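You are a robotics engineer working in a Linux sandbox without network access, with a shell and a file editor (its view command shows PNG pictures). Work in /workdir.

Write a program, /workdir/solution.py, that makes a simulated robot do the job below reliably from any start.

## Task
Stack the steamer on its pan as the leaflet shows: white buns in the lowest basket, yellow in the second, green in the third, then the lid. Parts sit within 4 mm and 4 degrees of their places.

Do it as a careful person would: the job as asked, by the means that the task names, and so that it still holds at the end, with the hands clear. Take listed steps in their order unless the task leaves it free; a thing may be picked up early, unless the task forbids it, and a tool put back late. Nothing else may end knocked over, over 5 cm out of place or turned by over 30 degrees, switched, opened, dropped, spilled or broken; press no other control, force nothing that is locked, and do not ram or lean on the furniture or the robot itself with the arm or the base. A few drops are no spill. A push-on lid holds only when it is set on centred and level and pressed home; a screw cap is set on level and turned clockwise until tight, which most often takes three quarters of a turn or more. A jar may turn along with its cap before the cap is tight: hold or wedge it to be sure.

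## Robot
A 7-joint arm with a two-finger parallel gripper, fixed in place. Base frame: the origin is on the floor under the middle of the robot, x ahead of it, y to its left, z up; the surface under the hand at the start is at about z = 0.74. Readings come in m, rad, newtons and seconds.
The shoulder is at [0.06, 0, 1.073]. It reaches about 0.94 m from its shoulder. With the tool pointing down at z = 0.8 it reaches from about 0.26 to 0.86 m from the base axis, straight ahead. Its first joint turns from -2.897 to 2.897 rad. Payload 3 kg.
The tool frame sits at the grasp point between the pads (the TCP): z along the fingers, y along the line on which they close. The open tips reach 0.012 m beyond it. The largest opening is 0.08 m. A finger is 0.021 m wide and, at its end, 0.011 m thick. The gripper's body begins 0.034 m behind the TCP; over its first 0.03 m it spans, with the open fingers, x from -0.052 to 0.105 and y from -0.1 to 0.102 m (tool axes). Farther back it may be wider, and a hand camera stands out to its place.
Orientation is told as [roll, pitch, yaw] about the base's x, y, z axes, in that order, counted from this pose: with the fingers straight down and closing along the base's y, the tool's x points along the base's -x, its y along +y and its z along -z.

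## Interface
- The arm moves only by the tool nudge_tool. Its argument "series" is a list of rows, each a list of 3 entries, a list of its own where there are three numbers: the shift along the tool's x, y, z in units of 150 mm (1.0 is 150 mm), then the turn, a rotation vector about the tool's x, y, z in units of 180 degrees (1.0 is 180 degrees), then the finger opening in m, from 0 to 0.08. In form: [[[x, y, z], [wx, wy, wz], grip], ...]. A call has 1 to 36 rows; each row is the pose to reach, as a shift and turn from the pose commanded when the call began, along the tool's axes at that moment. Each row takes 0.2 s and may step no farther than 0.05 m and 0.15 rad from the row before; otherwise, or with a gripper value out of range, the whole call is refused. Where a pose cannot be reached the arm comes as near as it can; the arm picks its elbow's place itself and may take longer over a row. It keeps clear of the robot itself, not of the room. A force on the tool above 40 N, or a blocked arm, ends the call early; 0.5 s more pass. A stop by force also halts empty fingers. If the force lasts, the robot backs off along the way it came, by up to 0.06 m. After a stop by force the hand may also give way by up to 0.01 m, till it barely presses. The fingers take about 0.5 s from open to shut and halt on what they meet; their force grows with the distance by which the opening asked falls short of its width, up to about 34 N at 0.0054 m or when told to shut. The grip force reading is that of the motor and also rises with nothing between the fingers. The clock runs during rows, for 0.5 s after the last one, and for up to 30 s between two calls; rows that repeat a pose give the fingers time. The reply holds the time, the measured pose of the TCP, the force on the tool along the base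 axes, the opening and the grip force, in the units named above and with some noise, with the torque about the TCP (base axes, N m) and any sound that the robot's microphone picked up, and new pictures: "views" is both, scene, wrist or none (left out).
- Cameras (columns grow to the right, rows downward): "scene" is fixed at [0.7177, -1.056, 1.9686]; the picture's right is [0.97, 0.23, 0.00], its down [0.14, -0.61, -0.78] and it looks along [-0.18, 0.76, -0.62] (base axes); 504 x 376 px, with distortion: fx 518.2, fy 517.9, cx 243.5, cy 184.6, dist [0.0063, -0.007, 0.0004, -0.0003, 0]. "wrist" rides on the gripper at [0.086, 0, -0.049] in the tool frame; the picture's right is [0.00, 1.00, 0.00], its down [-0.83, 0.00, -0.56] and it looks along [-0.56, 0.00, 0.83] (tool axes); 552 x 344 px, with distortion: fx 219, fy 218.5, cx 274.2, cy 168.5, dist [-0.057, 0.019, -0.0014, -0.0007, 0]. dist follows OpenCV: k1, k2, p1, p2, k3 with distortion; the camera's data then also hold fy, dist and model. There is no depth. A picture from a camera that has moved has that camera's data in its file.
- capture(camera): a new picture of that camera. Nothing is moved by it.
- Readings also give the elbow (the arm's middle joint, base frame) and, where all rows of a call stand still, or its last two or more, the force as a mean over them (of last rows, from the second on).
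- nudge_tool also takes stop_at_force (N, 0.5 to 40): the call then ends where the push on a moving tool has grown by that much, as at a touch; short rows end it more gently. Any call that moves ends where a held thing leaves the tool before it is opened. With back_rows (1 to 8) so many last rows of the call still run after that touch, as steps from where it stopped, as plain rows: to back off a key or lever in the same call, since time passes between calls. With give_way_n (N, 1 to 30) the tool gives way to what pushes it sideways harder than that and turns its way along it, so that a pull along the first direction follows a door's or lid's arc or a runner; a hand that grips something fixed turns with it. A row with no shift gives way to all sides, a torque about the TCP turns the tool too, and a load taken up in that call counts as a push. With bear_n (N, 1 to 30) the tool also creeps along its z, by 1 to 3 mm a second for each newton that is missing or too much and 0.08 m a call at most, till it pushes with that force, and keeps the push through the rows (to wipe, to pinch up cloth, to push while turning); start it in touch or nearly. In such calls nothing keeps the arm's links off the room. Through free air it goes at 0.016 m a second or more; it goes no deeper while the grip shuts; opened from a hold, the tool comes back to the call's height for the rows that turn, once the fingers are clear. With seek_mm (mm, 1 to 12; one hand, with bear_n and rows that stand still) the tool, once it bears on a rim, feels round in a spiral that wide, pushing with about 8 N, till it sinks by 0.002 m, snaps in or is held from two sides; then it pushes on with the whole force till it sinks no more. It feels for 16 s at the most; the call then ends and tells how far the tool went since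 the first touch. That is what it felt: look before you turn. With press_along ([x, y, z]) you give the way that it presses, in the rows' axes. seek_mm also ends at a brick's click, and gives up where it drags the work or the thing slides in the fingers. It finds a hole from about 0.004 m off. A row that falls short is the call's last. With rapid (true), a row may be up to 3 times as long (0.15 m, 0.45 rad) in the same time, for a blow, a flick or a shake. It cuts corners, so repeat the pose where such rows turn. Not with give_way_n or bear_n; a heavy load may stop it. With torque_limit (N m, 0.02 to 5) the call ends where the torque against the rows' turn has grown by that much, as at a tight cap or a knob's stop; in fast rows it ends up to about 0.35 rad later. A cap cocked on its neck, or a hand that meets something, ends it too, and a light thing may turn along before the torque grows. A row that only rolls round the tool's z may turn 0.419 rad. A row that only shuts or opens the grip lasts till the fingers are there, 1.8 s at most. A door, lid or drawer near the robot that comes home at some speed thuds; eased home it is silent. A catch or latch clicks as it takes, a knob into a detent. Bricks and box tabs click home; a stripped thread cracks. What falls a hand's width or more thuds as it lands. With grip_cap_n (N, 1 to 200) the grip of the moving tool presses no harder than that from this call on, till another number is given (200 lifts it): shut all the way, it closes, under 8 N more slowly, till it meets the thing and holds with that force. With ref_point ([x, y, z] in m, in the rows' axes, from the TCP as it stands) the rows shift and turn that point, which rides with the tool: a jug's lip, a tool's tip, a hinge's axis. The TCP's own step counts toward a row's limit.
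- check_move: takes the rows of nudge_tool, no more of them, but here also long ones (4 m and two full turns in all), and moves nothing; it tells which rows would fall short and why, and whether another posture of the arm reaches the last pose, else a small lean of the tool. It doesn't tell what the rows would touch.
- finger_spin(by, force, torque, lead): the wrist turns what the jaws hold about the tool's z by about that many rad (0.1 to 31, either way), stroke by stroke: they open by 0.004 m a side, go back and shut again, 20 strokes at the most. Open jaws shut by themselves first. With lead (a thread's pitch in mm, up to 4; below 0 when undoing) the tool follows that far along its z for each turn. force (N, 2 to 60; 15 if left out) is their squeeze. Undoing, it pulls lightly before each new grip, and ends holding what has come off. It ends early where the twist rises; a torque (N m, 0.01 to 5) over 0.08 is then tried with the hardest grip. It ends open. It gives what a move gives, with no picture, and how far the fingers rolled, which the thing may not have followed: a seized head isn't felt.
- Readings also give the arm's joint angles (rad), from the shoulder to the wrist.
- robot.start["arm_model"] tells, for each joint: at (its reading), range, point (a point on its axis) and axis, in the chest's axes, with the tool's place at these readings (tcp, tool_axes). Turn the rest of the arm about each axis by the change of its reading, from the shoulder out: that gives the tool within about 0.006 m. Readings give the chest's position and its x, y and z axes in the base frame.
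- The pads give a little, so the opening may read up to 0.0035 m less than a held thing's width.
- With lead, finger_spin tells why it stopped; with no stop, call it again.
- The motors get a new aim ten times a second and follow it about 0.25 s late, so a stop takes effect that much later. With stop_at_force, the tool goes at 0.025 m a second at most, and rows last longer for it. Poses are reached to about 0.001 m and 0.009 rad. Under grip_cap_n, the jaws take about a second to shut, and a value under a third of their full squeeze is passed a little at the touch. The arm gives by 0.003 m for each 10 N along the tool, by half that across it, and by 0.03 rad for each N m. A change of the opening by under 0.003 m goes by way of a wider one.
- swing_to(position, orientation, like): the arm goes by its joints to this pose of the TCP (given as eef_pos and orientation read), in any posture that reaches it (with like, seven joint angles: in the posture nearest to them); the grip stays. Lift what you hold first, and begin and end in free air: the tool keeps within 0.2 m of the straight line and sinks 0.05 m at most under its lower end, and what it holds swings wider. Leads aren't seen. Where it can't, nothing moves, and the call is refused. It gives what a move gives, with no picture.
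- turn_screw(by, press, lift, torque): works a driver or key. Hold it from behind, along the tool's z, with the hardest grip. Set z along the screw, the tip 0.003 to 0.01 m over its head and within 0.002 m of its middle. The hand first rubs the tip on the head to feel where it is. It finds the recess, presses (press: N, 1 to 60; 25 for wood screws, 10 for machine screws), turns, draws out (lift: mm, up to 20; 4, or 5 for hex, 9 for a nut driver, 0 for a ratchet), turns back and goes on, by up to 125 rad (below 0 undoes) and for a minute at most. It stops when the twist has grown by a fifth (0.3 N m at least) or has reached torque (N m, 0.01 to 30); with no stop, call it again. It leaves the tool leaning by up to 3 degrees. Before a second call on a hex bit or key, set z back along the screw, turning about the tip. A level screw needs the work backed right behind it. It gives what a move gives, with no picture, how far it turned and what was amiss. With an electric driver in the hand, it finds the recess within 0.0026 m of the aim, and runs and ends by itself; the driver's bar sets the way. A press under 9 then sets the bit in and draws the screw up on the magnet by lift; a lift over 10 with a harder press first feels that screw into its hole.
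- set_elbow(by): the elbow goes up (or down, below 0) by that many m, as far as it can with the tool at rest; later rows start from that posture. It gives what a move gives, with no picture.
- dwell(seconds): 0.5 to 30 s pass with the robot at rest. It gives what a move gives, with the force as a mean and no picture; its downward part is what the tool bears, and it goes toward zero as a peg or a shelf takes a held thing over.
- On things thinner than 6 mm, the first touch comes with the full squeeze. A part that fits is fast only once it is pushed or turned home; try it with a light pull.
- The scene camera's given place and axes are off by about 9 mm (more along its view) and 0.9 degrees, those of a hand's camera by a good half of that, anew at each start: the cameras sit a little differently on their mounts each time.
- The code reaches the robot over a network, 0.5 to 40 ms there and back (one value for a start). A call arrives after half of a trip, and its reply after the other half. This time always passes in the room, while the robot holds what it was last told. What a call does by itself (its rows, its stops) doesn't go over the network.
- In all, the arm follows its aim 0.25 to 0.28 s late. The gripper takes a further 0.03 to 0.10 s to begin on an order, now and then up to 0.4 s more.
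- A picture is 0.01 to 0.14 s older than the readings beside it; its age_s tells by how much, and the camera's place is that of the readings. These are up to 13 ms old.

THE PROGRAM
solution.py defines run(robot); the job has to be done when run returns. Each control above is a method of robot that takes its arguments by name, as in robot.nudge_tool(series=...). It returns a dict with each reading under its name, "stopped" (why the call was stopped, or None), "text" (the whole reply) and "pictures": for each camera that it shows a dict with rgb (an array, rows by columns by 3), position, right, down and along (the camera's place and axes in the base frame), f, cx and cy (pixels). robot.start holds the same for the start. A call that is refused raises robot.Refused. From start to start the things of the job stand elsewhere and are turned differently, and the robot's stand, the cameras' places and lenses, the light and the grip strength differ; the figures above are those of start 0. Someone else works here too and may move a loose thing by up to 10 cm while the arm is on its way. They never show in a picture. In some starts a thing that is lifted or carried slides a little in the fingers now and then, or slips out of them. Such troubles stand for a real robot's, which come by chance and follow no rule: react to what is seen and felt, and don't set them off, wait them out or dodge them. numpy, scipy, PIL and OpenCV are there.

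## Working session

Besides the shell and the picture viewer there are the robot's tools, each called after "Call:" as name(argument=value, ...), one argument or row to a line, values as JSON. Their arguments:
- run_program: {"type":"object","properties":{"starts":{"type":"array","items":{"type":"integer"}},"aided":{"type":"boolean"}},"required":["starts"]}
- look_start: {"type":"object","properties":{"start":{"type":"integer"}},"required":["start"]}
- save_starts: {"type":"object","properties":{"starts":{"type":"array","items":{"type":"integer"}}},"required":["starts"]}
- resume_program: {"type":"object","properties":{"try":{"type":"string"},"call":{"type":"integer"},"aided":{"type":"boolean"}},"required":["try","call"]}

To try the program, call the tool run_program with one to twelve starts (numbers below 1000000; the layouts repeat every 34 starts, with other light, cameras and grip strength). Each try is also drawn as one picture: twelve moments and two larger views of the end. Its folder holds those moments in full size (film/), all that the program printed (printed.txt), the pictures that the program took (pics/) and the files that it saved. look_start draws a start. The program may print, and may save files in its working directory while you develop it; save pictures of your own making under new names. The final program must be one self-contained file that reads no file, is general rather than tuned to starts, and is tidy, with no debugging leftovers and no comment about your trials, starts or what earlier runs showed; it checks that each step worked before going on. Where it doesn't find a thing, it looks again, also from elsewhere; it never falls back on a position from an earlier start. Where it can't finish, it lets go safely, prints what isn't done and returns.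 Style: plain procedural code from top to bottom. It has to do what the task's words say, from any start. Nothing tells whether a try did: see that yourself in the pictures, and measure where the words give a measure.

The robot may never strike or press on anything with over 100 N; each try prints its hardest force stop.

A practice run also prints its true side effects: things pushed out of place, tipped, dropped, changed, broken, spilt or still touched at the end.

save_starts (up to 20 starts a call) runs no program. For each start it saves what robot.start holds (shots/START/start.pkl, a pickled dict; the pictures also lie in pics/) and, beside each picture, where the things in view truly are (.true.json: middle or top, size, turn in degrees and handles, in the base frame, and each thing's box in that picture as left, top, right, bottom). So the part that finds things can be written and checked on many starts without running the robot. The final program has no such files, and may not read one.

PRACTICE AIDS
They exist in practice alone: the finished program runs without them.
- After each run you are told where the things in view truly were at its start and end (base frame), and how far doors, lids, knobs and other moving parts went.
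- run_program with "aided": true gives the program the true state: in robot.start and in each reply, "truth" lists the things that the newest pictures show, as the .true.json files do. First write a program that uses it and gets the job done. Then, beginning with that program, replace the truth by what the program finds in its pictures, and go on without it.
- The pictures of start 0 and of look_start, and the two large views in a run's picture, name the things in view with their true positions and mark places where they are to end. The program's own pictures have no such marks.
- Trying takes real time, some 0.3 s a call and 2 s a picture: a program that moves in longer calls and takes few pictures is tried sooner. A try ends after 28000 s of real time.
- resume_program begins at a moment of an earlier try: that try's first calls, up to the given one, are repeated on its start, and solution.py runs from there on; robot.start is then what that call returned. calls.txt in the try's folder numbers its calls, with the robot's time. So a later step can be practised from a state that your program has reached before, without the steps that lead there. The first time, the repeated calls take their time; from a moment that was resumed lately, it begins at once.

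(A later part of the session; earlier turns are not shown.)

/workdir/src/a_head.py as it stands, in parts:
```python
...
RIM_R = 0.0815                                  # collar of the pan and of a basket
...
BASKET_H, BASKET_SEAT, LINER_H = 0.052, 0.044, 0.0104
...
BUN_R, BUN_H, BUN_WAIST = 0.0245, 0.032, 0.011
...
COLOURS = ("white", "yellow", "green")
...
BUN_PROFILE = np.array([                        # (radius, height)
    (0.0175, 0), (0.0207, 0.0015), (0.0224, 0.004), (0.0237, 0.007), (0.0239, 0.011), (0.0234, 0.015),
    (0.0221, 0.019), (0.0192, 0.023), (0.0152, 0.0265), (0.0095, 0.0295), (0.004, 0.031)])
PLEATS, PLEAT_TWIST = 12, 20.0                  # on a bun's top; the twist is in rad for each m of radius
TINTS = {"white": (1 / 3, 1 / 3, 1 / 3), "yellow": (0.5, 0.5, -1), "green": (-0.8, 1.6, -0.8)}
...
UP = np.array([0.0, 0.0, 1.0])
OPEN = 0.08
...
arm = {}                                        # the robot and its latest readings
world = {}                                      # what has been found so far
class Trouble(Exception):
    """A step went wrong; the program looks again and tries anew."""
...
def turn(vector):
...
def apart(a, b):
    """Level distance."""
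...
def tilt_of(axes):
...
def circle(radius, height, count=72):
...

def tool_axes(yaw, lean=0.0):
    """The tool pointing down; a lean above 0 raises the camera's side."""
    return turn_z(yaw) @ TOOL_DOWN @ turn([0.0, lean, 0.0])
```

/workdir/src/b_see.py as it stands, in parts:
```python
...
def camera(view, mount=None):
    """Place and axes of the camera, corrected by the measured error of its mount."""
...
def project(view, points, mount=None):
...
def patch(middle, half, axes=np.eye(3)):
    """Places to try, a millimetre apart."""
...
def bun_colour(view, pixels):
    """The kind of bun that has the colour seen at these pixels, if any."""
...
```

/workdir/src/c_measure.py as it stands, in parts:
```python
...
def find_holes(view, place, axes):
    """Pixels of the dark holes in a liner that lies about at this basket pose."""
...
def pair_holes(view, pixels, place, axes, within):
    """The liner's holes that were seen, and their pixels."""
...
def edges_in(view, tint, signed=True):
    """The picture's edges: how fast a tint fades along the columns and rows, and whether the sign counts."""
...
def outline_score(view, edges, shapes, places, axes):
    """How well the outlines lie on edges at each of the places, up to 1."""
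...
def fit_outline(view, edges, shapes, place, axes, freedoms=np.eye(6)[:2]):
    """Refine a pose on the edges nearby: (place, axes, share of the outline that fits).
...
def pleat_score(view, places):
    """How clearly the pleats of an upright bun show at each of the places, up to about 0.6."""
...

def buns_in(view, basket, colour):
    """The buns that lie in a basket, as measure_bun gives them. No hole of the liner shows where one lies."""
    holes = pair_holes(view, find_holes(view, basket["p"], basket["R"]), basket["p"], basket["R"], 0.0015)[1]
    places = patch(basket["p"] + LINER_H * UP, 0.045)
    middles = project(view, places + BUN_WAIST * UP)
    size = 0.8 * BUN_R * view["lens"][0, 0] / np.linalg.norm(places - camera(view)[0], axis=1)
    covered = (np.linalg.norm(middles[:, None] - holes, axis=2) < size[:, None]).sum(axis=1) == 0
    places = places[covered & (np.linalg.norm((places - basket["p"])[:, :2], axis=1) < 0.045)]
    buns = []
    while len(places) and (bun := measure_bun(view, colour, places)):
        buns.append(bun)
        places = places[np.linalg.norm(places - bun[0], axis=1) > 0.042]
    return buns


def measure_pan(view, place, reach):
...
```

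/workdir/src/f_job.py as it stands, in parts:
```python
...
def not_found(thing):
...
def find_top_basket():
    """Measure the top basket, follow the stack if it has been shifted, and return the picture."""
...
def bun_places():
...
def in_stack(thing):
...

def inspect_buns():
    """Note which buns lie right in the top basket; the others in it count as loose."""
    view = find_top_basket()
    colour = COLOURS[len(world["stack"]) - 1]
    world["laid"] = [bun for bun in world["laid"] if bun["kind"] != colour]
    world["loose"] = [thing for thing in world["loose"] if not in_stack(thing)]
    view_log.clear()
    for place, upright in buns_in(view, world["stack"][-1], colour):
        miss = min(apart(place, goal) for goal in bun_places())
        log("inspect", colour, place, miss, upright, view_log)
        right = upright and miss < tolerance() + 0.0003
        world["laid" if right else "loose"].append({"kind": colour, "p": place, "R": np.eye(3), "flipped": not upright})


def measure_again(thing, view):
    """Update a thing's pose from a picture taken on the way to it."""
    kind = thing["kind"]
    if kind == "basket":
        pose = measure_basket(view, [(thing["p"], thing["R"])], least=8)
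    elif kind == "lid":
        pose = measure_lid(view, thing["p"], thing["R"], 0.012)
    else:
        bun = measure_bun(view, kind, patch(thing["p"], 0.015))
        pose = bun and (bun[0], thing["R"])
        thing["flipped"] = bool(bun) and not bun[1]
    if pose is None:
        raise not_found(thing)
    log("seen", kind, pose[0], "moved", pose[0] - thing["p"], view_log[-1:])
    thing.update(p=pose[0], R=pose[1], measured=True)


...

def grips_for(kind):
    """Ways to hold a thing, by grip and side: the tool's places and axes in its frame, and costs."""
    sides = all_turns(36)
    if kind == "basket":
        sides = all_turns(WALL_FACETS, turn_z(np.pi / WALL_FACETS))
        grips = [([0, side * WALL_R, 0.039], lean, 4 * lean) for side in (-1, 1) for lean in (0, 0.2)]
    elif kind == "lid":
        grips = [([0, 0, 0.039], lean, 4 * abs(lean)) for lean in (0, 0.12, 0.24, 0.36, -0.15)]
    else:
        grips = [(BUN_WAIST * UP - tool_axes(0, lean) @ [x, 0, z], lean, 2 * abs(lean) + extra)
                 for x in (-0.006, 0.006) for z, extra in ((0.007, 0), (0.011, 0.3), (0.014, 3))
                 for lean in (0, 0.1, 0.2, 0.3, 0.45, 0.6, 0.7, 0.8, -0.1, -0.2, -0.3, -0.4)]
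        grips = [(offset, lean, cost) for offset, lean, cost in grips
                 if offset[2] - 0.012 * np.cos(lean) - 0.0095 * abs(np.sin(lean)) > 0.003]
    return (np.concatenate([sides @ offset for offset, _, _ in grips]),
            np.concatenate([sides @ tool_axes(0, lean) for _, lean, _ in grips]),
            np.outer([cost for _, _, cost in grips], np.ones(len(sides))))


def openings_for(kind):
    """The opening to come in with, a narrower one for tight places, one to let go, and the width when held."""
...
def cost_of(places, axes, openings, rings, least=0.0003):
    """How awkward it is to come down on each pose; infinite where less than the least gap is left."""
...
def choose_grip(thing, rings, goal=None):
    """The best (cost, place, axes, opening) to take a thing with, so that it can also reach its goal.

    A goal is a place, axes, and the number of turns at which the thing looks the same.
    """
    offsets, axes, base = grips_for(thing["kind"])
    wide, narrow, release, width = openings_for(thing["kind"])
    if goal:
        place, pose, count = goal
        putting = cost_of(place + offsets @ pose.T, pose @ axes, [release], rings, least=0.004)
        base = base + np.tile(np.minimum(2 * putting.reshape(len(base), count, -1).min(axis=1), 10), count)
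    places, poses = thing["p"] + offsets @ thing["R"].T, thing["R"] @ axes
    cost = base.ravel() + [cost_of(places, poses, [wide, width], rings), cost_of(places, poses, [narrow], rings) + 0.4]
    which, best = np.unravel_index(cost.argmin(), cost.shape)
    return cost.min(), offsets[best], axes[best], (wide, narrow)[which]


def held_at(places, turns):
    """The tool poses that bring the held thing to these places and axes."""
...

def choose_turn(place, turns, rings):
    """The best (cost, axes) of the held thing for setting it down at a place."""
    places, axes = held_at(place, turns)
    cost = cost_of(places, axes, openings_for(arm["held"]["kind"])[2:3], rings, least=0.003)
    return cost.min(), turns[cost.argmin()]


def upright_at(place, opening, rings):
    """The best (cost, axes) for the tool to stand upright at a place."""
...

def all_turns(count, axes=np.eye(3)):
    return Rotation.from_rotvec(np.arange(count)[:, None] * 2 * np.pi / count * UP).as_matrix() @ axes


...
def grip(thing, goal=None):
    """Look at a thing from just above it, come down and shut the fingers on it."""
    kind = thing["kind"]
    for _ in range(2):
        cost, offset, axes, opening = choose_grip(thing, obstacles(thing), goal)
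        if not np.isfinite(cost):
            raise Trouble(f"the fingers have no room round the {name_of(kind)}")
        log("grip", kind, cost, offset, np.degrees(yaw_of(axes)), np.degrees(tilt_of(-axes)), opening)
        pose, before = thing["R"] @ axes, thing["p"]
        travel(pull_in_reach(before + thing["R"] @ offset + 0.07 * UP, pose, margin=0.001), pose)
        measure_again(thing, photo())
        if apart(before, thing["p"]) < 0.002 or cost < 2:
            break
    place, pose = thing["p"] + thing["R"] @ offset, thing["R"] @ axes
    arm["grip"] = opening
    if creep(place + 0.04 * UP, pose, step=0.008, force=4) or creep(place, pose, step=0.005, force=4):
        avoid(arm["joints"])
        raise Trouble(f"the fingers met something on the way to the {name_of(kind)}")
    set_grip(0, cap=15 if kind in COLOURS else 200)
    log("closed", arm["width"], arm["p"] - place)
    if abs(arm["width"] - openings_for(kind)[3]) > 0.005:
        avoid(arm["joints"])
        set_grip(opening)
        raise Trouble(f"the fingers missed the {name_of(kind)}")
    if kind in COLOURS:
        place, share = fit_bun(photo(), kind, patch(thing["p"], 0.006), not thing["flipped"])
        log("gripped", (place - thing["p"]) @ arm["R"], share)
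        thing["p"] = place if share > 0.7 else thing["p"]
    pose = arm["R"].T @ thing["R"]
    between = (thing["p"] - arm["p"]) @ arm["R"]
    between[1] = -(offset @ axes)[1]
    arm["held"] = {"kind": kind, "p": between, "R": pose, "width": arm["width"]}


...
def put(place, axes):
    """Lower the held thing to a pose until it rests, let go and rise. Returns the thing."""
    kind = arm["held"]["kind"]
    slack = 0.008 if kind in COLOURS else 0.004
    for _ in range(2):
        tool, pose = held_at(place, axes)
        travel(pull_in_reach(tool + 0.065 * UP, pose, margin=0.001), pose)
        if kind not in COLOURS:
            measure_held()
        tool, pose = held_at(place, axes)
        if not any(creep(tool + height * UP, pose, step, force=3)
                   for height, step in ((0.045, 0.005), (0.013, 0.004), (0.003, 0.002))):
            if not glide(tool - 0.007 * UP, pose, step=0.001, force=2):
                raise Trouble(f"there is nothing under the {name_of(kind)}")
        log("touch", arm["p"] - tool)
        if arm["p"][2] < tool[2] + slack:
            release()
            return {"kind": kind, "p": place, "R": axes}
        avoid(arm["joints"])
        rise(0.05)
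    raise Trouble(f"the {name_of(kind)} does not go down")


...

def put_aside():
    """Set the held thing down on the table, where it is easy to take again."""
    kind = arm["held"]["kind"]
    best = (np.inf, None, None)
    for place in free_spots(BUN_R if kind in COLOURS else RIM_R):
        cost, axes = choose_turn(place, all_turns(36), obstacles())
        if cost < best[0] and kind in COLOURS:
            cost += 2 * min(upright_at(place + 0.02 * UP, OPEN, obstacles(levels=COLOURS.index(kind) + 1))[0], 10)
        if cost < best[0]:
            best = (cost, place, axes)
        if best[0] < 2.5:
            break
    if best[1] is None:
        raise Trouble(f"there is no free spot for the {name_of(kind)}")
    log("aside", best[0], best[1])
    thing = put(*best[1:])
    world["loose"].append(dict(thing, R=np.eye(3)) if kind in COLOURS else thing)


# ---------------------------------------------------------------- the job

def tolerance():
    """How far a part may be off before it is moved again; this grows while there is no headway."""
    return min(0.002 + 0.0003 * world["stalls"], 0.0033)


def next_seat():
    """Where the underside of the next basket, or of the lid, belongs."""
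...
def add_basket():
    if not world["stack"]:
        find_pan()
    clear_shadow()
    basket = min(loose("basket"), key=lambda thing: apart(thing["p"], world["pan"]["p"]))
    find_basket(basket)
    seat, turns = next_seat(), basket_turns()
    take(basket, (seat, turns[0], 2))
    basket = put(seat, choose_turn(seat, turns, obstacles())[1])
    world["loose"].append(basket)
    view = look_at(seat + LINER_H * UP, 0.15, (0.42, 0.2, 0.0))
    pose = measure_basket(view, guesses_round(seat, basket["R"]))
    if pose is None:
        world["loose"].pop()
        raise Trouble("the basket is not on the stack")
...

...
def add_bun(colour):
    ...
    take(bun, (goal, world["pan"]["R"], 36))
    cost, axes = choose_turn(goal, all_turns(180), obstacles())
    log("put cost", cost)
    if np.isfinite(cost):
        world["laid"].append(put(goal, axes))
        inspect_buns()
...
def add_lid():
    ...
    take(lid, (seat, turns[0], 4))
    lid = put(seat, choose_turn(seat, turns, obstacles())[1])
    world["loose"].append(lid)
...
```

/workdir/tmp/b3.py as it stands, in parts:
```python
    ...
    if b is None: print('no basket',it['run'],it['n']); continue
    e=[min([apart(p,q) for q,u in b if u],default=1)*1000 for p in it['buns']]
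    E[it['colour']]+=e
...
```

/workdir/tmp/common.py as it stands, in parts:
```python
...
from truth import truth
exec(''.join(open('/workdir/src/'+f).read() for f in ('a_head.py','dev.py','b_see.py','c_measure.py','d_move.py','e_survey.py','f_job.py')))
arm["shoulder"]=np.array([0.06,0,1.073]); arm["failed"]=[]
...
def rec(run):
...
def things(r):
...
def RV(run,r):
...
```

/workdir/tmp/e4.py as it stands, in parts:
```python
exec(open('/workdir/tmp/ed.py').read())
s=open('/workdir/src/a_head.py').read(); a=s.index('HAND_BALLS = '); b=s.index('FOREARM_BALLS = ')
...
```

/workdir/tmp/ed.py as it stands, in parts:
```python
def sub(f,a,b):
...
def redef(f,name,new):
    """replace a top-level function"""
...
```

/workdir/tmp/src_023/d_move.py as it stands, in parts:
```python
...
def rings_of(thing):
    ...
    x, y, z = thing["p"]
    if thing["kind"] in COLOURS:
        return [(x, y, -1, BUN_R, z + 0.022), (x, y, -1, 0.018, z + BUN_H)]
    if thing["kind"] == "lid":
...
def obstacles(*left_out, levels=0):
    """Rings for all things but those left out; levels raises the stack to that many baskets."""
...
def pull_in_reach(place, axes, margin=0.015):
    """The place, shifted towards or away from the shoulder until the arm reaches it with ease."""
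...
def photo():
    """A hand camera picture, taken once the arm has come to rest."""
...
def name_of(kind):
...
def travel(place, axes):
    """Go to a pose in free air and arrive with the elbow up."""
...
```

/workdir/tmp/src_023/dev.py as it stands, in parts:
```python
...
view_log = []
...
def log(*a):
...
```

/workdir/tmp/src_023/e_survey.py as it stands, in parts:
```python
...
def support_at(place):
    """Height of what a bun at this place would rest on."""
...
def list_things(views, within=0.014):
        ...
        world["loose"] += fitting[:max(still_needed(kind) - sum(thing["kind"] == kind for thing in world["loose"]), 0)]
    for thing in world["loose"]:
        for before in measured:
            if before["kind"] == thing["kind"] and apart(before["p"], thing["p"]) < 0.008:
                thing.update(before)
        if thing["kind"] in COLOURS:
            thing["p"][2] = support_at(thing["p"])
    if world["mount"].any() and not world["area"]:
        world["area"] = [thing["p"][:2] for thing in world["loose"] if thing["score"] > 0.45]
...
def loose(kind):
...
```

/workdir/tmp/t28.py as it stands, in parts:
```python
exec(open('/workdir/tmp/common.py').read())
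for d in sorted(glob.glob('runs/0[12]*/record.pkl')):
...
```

```bash
cd /workdir && cat > tmp/e1.py <<'E'
exec(open('/workdir/tmp/ed.py').read())
sub('a_head.py','PLEATS, PLEAT_TWIST','BUN_RESTS = np.radians([93, 152, 180])          # tilts at which a toppled bun stays\nPLEATS, PLEAT_TWIST')
redef('c_measure.py','fit_bun','''
def bun_surface():
    return np.concatenate([circle(radius, height) for radius, height in BUN_PROFILE])


def middle_of(bun):
    return bun["p"] + BUN_WAIST * bun["R"][:, 2]


def is_toppled(thing):
    return thing["kind"] in COLOURS and tilt_of(thing["R"]) > 0.5


def resting(spots, axes):
    """The places of a bun with these axes that rests with its middle over the spots."""
    return spots - ((bun_surface() - BUN_WAIST * UP) @ axes[2]).min() * UP - BUN_WAIST * axes[:, 2]


def fit_bun(view, colour, spots, turns):
    """The bun that fits best over one of the spots, at one of the turns: (bun, share of its outline that fits)."""
    faint = colour == "white" and spots[0, 2] > world["table"] + 0.008
    edges, shapes, tries = edges_in(view, colour, signed=not faint), [bun_surface()], []
    for axes in turns:
        places = resting(spots, axes)
        score = outline_score(view, edges, shapes, places, axes)
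        if faint and tilt_of(axes) == 0:
            score += pleat_score(view, places)
        tries.append((score.max(), places[score.argmax()], axes))
    fits = [fit_outline(view, edges, shapes, place, axes) for _, place, axes in sorted(tries, key=lambda t: -t[0])[:6]]
    place, axes, share = max(fits, key=lambda fit: fit[2])
    bun = {"kind": colour, "p": place, "R": axes}
    return bun, share if bun_colour(view, project(view, middle_of(bun) + circle(0.011, 0, 16))) == colour else 0.0
''')
redef('c_measure.py','measure_bun','''
def measure_bun(view, colour, spots, likely=np.eye(3)):
    """A bun that lies over one of the spots, upright or toppled, or None."""
    bun, share = fit_bun(view, colour, spots, [likely])
    pleats = pleat_score(view, patch(bun["p"], 0.002)).max() if not is_toppled(bun) else 0
    view_log.append((round(float(share), 2), round(float(pleats), 2)))
    if share > 0.85 or (share > 0.3 and pleats > 0.27):
        return bun
    turns = [np.eye(3)] + [axes for tilt in BUN_RESTS for axes in all_turns(24 if tilt < 3 else 1, turn([0, tilt, 0]))]
    other, other_share = fit_bun(view, colour, spots, turns)
    view_log[-1] += (round(float(other_share), 2), round(np.degrees(tilt_of(other["R"]))), round(np.degrees(np.arctan2(other["R"][1, 2], other["R"][0, 2]))))
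    if max(share, other_share) < 0.6:
        return None
    return other if other_share > share + 0.1 else bun
''')
redef('c_measure.py','buns_in','''
def buns_in(view, basket, colour):
    """The buns that lie in a basket. No hole of the liner shows where one lies."""
    holes = pair_holes(view, find_holes(view, basket["p"], basket["R"]), basket["p"], basket["R"], 0.0015)[1]
    spots = patch(basket["p"] + LINER_H * UP, 0.05)
    middles = project(view, spots + BUN_H / 2 * UP)
    size = 0.015 * view["lens"][0, 0] / np.linalg.norm(spots - camera(view)[0], axis=1)
    covered = np.linalg.norm(middles[:, None] - holes, axis=2).min(axis=1, initial=np.inf) > size
    spots = spots[covered & (np.linalg.norm((spots - basket["p"])[:, :2], axis=1) < 0.05)]
    buns = []
    while len(spots) and (bun := measure_bun(view, colour, spots)):
        buns.append(bun)
        spots = spots[np.linalg.norm((spots - middle_of(bun))[:, :2], axis=1) > 0.04]
    return buns
''')
s=open('/workdir/src/f_job.py').read()
a=s.index('def all_turns('); b=s.index('# ---',a)
fn=s[a:b]; open('/workdir/src/f_job.py','w').write(s[:a]+s[b:])
sub('a_head.py','def tool_axes(',fn.replace('):\n','):\n    """The axes, turned about the upright in even steps."""\n',1)+'def tool_axes(')
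sub('d_move.py','''    if thing["kind"] in COLOURS:
        return [(x, y, -1, BUN_R, z + 0.022)''','''    if is_toppled(thing):
        return [(*middle_of(thing)[:2], -1, BUN_R, middle_of(thing)[2] + BUN_R)]
    if thing["kind"] in COLOURS:
        return [(x, y, -1, BUN_R, z + 0.022)''')
sub('e_survey.py','''    for thing in world["loose"]:
        for before in measured:
            if before["kind"] == thing["kind"] and apart(before["p"], thing["p"]) < 0.008:
                thing.update(before)
        if thing["kind"] in COLOURS:
            thing["p"][2] = support_at(thing["p"])
''','''    for thing in world["loose"]:
        if thing["kind"] in COLOURS and not in_stack(thing):
            thing["p"][2] = support_at(thing["p"])
        for before in measured:
            if before["kind"] == thing["kind"] and apart(before["p"], thing["p"]) < 0.008:
                thing.update(before)
''')
redef('f_job.py','inspect_buns','''
def inspect_buns():
    """Note which buns lie right in the top basket; the others in it count as loose."""
    view = find_top_basket()
    colour = COLOURS[len(world["stack"]) - 1]
    world["laid"] = [bun for bun in world["laid"] if bun["kind"] != colour]
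    world["loose"] = [thing for thing in world["loose"] if not in_stack(thing)]
    view_log.clear()
    for bun in buns_in(view, world["stack"][-1], colour):
        miss = min(apart(bun["p"], goal) for goal in bun_places())
        log("inspect", colour, bun["p"], miss, view_log)
        world["laid" if miss < tolerance() + 0.0003 and not is_toppled(bun) else "loose"].append(bun)
''')
sub('f_job.py','''        bun = measure_bun(view, kind, patch(thing["p"], 0.015))
        pose = bun and (bun[0], thing["R"])
        thing["flipped"] = bool(bun) and not bun[1]
''','''        bun = measure_bun(view, kind, spots_under(thing, 0.018), thing["R"])
        pose = bun and (bun["p"], bun["R"])
''')
sub('f_job.py','''def measure_again(''','''def spots_under(bun, reach):
    middle = middle_of(bun)
    return patch(np.r_[middle[:2], support_at(middle)], reach)


def measure_again(''')
sub('f_job.py','''        place, share = fit_bun(photo(), kind, patch(thing["p"], 0.006), not thing["flipped"])
        log("gripped", (place - thing["p"]) @ arm["R"], share)
        thing["p"] = place if share > 0.7 else thing["p"]
''','''        bun, share = fit_bun(photo(), kind, spots_under(thing, 0.006), [thing["R"]])
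        log("gripped", (bun["p"] - thing["p"]) @ arm["R"], share)
        thing["p"] = bun["p"] if share > 0.7 else thing["p"]
''')
sub('f_job.py','''def grips_for(kind):
    """Ways to hold a thing, by grip and side: the tool's places and axes in its frame, and costs."""
    sides = all_turns(36)
''','''def righting_grips(bun):
    """Like grips_for, for a toppled bun: the more the hand can swing its top upwards, the better."""
    tilt, leans = tilt_of(bun["R"]), np.arange(-0.6, 1.0, 0.1)
    count = 36 if tilt > 3 else 2
    axes = np.concatenate([turn([0, -tilt, 0]) @ all_turns(count, tool_axes(0, lean)) for lean in leans])
    gain = np.outer(leans, [1, -1] if count == 2 else np.ones(count))
    return BUN_WAIST * UP - 0.007 * axes[..., 2], axes, 5 * (1 - gain)


def grips_for(thing):
    """Ways to hold a thing, by grip and side: the tool's places and axes in its frame, and costs."""
    kind, sides = thing["kind"], all_turns(36)
''')
sub('f_job.py','''    offsets, axes, base = grips_for(thing["kind"])
''','''    offsets, axes, base = righting_grips(thing) if is_toppled(thing) else grips_for(thing)
''')
sub('f_job.py','''    if goal:
        place, pose, count = goal''','''    if goal and not is_toppled(thing):
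        place, pose, count = goal''')
sub('f_job.py','''    for _ in range(2):
        cost, offset, axes, opening = choose_grip(''','''    for attempt in range(4):
        cost, offset, axes, opening = choose_grip(''')
sub('f_job.py','''        pose, before = thing["R"] @ axes, thing["p"]
        travel(pull_in_reach(before + thing["R"] @ offset + 0.07 * UP, pose, margin=0.001), pose)
        measure_again(thing, photo())
        if apart(before, thing["p"]) < 0.002 or cost < 2:
            break
''','''        pose, before = thing["R"] @ axes, dict(thing)
        travel(pull_in_reach(thing["p"] + thing["R"] @ offset + 0.07 * UP, pose, margin=0.001), pose)
        measure_again(thing, photo())
        same_turn = np.abs(thing["R"] - before["R"]).max() < 0.1
        if same_turn and (attempt or cost < 2 or apart(before["p"], thing["p"]) < 0.002):
            break
    else:
        raise not_found(thing)
''')
sub('f_job.py','''"R": pose, "width": arm["width"]}''','''"R": pose, "width": arm["width"], "toppled": is_toppled(thing)}''')
sub('f_job.py','slack = 0.008 if','slack = 0.01 if')
redef('f_job.py','put_aside','''
def put_aside():
    """Set the held thing down on the table, where it is easy to take again; a toppled bun as upright as can be."""
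    held = arm["held"]
    kind, poses = held["kind"], [np.eye(3)]
    if held["toppled"]:
        poses += [tool_axes(0, lean) @ held["R"] for lean in np.arange(-0.7, 1.0, 0.1)]
    best = (np.inf, None, None)
    for spot in free_spots(BUN_R if kind in COLOURS else RIM_R):
        later = 0
        if kind in COLOURS:
            later = 2 * min(upright_at(spot + 0.02 * UP, OPEN, obstacles(levels=COLOURS.index(kind) + 1))[0], 10)
        for pose in poses:
            turns = all_turns(36, pose)
            places = np.array([resting(spot, axes) if held["toppled"] else spot for axes in turns])
            cost, i = choose_turn(places, turns, obstacles())
            best = min(best, (cost + later + 5 * tilt_of(pose), places[i], turns[i]), key=lambda option: option[0])
        if best[0] < 2.5:
            break
    if best[1] is None:
        raise Trouble(f"there is no free spot for the {name_of(kind)}")
    log("aside", best[0], best[1], np.degrees(tilt_of(best[2])))
    thing = put(*best[1:])
    if kind in COLOURS:
        thing.update(p=np.r_[middle_of(thing)[:2], world["table"]], R=np.eye(3))
    world["loose"].append(thing)
''')
redef('f_job.py','choose_turn','''
def choose_turn(places, turns):
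    """Of some poses to set the held thing down in, the best one's cost and number."""
    cost = cost_of(*held_at(places, turns), openings_for(arm["held"]["kind"])[2:3], obstacles(), least=0.003)
    return cost.min(), cost.argmin()
''')
sub('f_job.py','choose_turn(places, turns, obstacles())','choose_turn(places, turns)')
sub('f_job.py','basket = put(seat, choose_turn(seat, turns, obstacles())[1])','basket = put(seat, turns[choose_turn(seat, turns)[1]])')
sub('f_job.py','lid = put(seat, choose_turn(seat, turns, obstacles())[1])','lid = put(seat, turns[choose_turn(seat, turns)[1]])')
sub('f_job.py','''    cost, axes = choose_turn(goal, all_turns(180), obstacles())
''','''    turns = all_turns(180)
    cost, best = choose_turn(goal, turns)
''')
sub('f_job.py','put(goal, axes))','put(goal, turns[best]))')
E
python3 tmp/e1.py; ./mk.sh; python3 tmp/lint.py; sed -i 's/for q,u in b if u\]/for q in [x["p"] for x in b if not is_toppled(x)]]/' tmp/b3.py;  OMP_NUM_THREADS=1 python3 tmp/b3.py tmp/ds1.pkl
cat > tmp/t30.py <<'E'
exec(open('/workdir/tmp/common.py').read())
for run in sys.argv[1:]:
  for r in rec(run):
    if r['name']!='capture' or r['cam']!='wrist' : continue
    for t in things(r):
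        if t['name'].endswith('bun') and t.get('tilt',0)>5 and t['centre'][2]<.77 and apart(t['centre'],r['arm']['p'])<.08 and r['arm']['width']>.05:
            v=RV(run,r); view_log.clear(); t0=time.time()
            c=np.r_[t['centre'][:2],support_at(np.r_[t['centre'][:2],.74])]
            b=measure_bun(v,t['name'].split()[0],patch(c+[.004,-.005,0],.018))
            print(run,r['n'],t['tilt'],t['yaw'],view_log,b and ((b['p']+.016*b['R'][:,2]-t['centre'])*1000).round(1),round(time.time()-t0,1))
E
python3 tmp/t30.py 022_start46 029_start46 030_start46
```

```text
unused ['bun_shape', 'copy', 'run', 'time']
016_start1 128 white 1 2 [0.5] [(0.92, 0.47), (0.38, 0.17, 0.65, 93, 60)]
021_start0 250 white 2 3 [0.6 1.7] [(0.83, 0.34), (0.71, 0.44), (0.4, 0.13, 0.62, 93, -30)]
021_start38 227 white 3 3 [2.  0.7 1.3] [(0.82, 0.5), (0.81, 0.44), (0.5, 0.54)]
021_start46 134 white 3 4 [0.8 1.  1. ] [(0.72, 0.43), (0.75, 0.48), (0.75, 0.57), (0.26, 0.15, 0.62, 93, -60)]
021_start55 211 white 3 3 [2.3 0.7 0.6] [(0.43, 0.5), (0.82, 0.44), (0.65, 0.51), (0.35, 0.19, 0.0, 93, -165)]
021_start55 215 white 3 3 [2.3 1.  0.7] [(0.46, 0.51), (0.82, 0.43), (0.69, 0.52), (0.44, 0.19, 0.57, 93, -165)]
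022_start36 415 white 3 3 [1.8 0.9 2.1] [(0.65, 0.47), (0.58, 0.43), (0.53, 0.48)]
022_start46 78 white 1 2 [0.9] [(0.78, 0.48), (0.25, 0.2, 0.62, 93, 60), (0.43, 0.13, 0.43, 0, 0)]
022_start46 123 white 3 3 [0.5 2.2 0.9] [(0.72, 0.54), (0.54, 0.55), (0.65, 0.52), (0.36, 0.15, 0.0, 93, 15)]
022_start55 145 white 3 3 [2.2 1.1 0.1] [(0.83, 0.43), (0.54, 0.47), (0.67, 0.57), (0.33, 0.13, 0.0, 93, 165)]
white [0.7 1.3 2.2 2.3]
yellow [0.5 1.  1.3 1.3]
green [0.6 1.1 1.4 1.5]
time [0.8981 3.1873]
022_start46 207 180 -76.0 [(0.33, 0.13, 1.0, 180, 0)] [ 0.4  0.6 -1.1] 2.0
022_start46 211 180 -76.0 [(0.36, 0.13, 1.0, 180, 0)] [ 0.5 -0.4 -1.1] 2.1
022_start46 240 15 129.0 [(0.75, 0.2, 0.75, 0, 0)] [ 1.5  0.8 -4.1] 1.5
022_start46 242 15 129.0 [(0.75, 0.2, 0.75, 0, 0)] [ 1.2  0.7 -4.1] 1.5
029_start46 15 152 44.0 [(0.0, 0.16, 0.42, 93, -105)] None 1.6
030_start46 17 180 41.0 [(0.14, 0.2, 0.28, 93, 135)] None 2.1
030_start46 20 180 41.0 [(0.36, 0.1, 0.36, 93, -105)] None 2.0
030_start46 42 152 47.0 [(0.4, 0.18, 0.4, 0, 0)] None 1.9
030_start46 70 93 85.0 [(0.43, 0.11, 0.5, 152, 150)] None 1.4
```

```bash
cd /workdir; ls; wc -l src/*.py; cat mk.sh; cat src/a_head.py src/dev.py
```

```text
lib0.py
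mk.sh
pics
runs
shots
solution.py
src
start0
tmp
  121 src/a_head.py
  222 src/b_see.py
  297 src/c_measure.py
  304 src/d_move.py
   30 src/dev.py
  156 src/e_survey.py
  512 src/f_job.py
 1642 total
#!/bin/bash
cd /workdir; cat src/a_head.py src/dev.py src/b_see.py src/c_measure.py src/d_move.py src/e_survey.py src/f_job.py "$@" > solution.py; python3 -c "import ast;ast.parse(open('solution.py').read())"
"""Stack the steamer on its pan as the leaflet shows.

Pan, basket, three white buns, basket, three yellow buns, basket, three green buns, lid.
Everything is found with the hand camera. Lengths are in m, angles in rad.
"""
import itertools

import cv2
import numpy as np
from scipy import ndimage
from scipy.optimize import least_squares
from scipy.spatial.transform import Rotation

# The parts. Heights count from a part's underside.
RIM_R = 0.0815                                  # collar of the pan and of a basket
PAN_H, PAN_SEAT = 0.070, 0.062
HANDLE_R, HANDLE_H = 0.1035, 0.047
BASKET_H, BASKET_SEAT, LINER_H = 0.052, 0.044, 0.0104
WALL_R, WALL_FACETS = 0.074, 16                 # where the fingers pinch a basket
LID_R, LID_H, KNOB_R, KNOB_H = 0.075, 0.022, 0.0125, 0.046
BUN_R, BUN_H, BUN_WAIST = 0.0245, 0.032, 0.011
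BUN_RING = 0.0365                               # the buns' distance from a basket's middle
TRAY_HALF, TRAY_H, TRAY_FLOOR = 0.1125, 0.012, 0.004
LEAFLET_HALF, LEAFLET_H, LEAFLET_LEAN = 0.21, 0.265, np.radians(30)
COLOURS = ("white", "yellow", "green")
LINER_HOLES = np.array([[0.0, 0.0, LINER_H]] + [
    [r * np.cos(2 * np.pi * i / n), r * np.sin(2 * np.pi * i / n), LINER_H]
    for r, n in ((0.0182, 6), (0.0351, 12), (0.052, 18)) for i in range(n)])
BUN_PROFILE = np.array([                        # (radius, height)
    (0.0175, 0), (0.0207, 0.0015), (0.0224, 0.004), (0.0237, 0.007), (0.0239, 0.011), (0.0234, 0.015),
    (0.0221, 0.019), (0.0192, 0.023), (0.0152, 0.0265), (0.0095, 0.0295), (0.004, 0.031)])
BUN_RESTS = np.radians([93, 152, 180])          # tilts at which a toppled bun stays
PLEATS, PLEAT_TWIST = 12, 20.0                  # on a bun's top; the twist is in rad for each m of radius
TINTS = {"white": (1 / 3, 1 / 3, 1 / 3), "yellow": (0.5, 0.5, -1), "green": (-0.8, 1.6, -0.8)}

# The robot.
TOOL_DOWN = np.diag([-1.0, 1.0, -1.0])
UP = np.array([0.0, 0.0, 1.0])
OPEN = 0.08
MAST, MAST_R = np.array([-0.18, 0.17]), 0.03    # the pole on the robot's stand
CAMERA_AT = np.array([0.086, 0.0, -0.049])
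CAMERA_ALONG = np.array([-0.5607, 0.0, 0.828])
UPPER_ARM, FOREARM, ELBOW_KINK = 0.316, 0.384, 0.0825
WRIST_BACK, WRIST_ASIDE = 0.207, 0.088
SPAN_MIN, SPAN_MAX = 0.226, 0.7155              # from the shoulder to the wrist
JOINTS_MIN = np.array([-2.7, -1.6, -2.7, 0.2, -1.6, 0.2, -3.52])
JOINTS_MAX = np.array([2.7, 1.6, 2.7, 3.0, 1.6, 3.0, 1.95])
HAND_BALLS = np.array(                          # (x, y, z, radius) in the tool's axes
    [(0, 0.054, -0.077, 0.054), (0, -0.052, -0.08, 0.051), (0, 0, -0.095, 0.055)]
    + [(0, 0, z, 0.06) for z in (-0.14, -0.18, -0.22, -0.26)] + [(0.088, 0, -0.06, 0.024)])
HAND_CORNERS = np.array(                        # points on the hand's underside and sides
    [(x, y, -0.034) for x in np.linspace(-0.032, 0.032, 5) for y in np.linspace(-0.102, 0.102, 9)]
    + [(x, y, z) for x in (-0.032, 0.032) for y in (-0.102, 0.102) for z in (-0.05, -0.07, -0.1, -0.125)]
    + [(x, y, z) for x, z in ((-0.044, -0.0415), (-0.056, -0.0415), (-0.056, -0.06), (-0.056, -0.085), (0.05, -0.048),
                              (0.07, -0.048), (0.09, -0.048), (0.106, -0.048)) for y in (-0.022, 0.022)])
FOREARM_BALLS = np.array(                       # from the wrist: y along its hinge, z along the forearm
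    [(0, -0.012, 0, 0.066), (0, 0.035, 0, 0.066), (0, 0.075, 0, 0.072), (0, 0.08, -0.06, 0.06),
     (0, 0.075, -0.12, 0.06), (0, 0.04, -0.18, 0.07), (0, 0, -0.24, 0.075), (0, 0, -0.3, 0.075)])

arm = {}                                        # the robot and its latest readings
world = {}                                      # what has been found so far


class Trouble(Exception):
    """A step went wrong; the program looks again and tries anew."""


# ---------------------------------------------------------------- geometry

def turn(vector):
    return Rotation.from_rotvec(vector).as_matrix()


def turn_z(angle):
    return turn([0.0, 0.0, angle])


def heading(angle):
    """Level unit vector(s) at an angle from the base's x."""
    return np.stack([np.cos(angle), np.sin(angle), np.zeros_like(angle)], -1)


def wrap(angle, period=2 * np.pi):
    return (angle + period / 2) % period - period / 2


def unit(vectors):
    return vectors / np.linalg.norm(vectors, axis=-1, keepdims=True)


def apart(a, b):
    """Level distance."""
    return float(np.hypot(a[0] - b[0], a[1] - b[1]))


def azimuth_of(place):
    """Direction of a place as seen from the shoulder."""
    return float(np.arctan2(place[1] - arm["shoulder"][1], place[0] - arm["shoulder"][0]))


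def yaw_of(axes):
    return float(np.arctan2(axes[1, 0], axes[0, 0]))


def tilt_of(axes):
    return float(np.arccos(np.clip(axes[2, 2], -1, 1)))


def circle(radius, height, count=72):
    return radius * heading(np.arange(count) * 2 * np.pi / count) + height * UP


def all_turns(count, axes=np.eye(3)):
    """The axes, turned about the upright in even steps."""
    return Rotation.from_rotvec(np.arange(count)[:, None] * 2 * np.pi / count * UP).as_matrix() @ axes


def tool_axes(yaw, lean=0.0):
    """The tool pointing down; a lean above 0 raises the camera's side."""
    return turn_z(yaw) @ TOOL_DOWN @ turn([0.0, lean, 0.0])

import time, pickle
np.set_printoptions(precision=4, suppress=True, linewidth=200)
MAX_STALLS = 7
view_log = []
_file = open("log.txt", "a") if "OFFLINE" not in globals() else sys.stdout
def log(*a):
    print(f"[{arm.get('t', 0):.0f}] #{arm.get('n', 0)}", *[round(float(x), 4) if isinstance(x, (float, np.floating)) else x for x in a], file=_file, flush=True)
def dump(name):
    pickle.dump(({k: v for k, v in arm.items() if k != "robot"}, world), open(f"{name}.pkl", "wb"))
def log_world(groups):
    log("pan", world["pan"]["p"], *[(k, world[k] and (world[k]["p"][:2], round(np.degrees(yaw_of(world[k]["R"]))), round(world[k]["score"], 2))) for k in ("tray", "leaflet")])
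    log("loose", *[f"{g['kind']}({g['p'][0]:.3f},{g['p'][1]:.3f}){g.get('score', 9):.2f}" for g in world["loose"]])
    log("others", *[f"{g['kind']}({g['p'][0]:.3f},{g['p'][1]:.3f}){g['score']:.2f}" for g in groups if g["score"] > 0.25 and not any(g is t for t in world["loose"])])
import copy, sys
class Recorder:
    def __init__(self, robot):
        self.robot, self.start, self.Refused, self.n, self.file = robot, robot.start, robot.Refused, 0, open("record.pkl", "ab")
    def __getattr__(self, name):
        def call(**k):
            reply = getattr(self.robot, name)(**k); self.n += 1; arm["n"] = self.n
            frame, names = sys._getframe(1), []
            while frame and frame.f_code.co_name != "run": names.append(frame.f_code.co_name); frame = frame.f_back
            row = {"n": self.n, "name": name, "by": names, "reply": {a: b for a, b in reply.items() if a not in ("pictures", "text")}}
            if name == "capture": row.update(arm={a: b for a, b in arm.items() if a != "robot"}, world=world)
            else: row["args"] = k
            if "truth" in reply: arm["truth"] = reply["truth"]
            pickle.dump(row, self.file); self.file.flush()
            if reply.get("stopped") and k.get("stop_at_force") != 2 and name != "capture": self.capture(camera="wrist"); self.capture(camera="scene")
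            return reply
        return call
```

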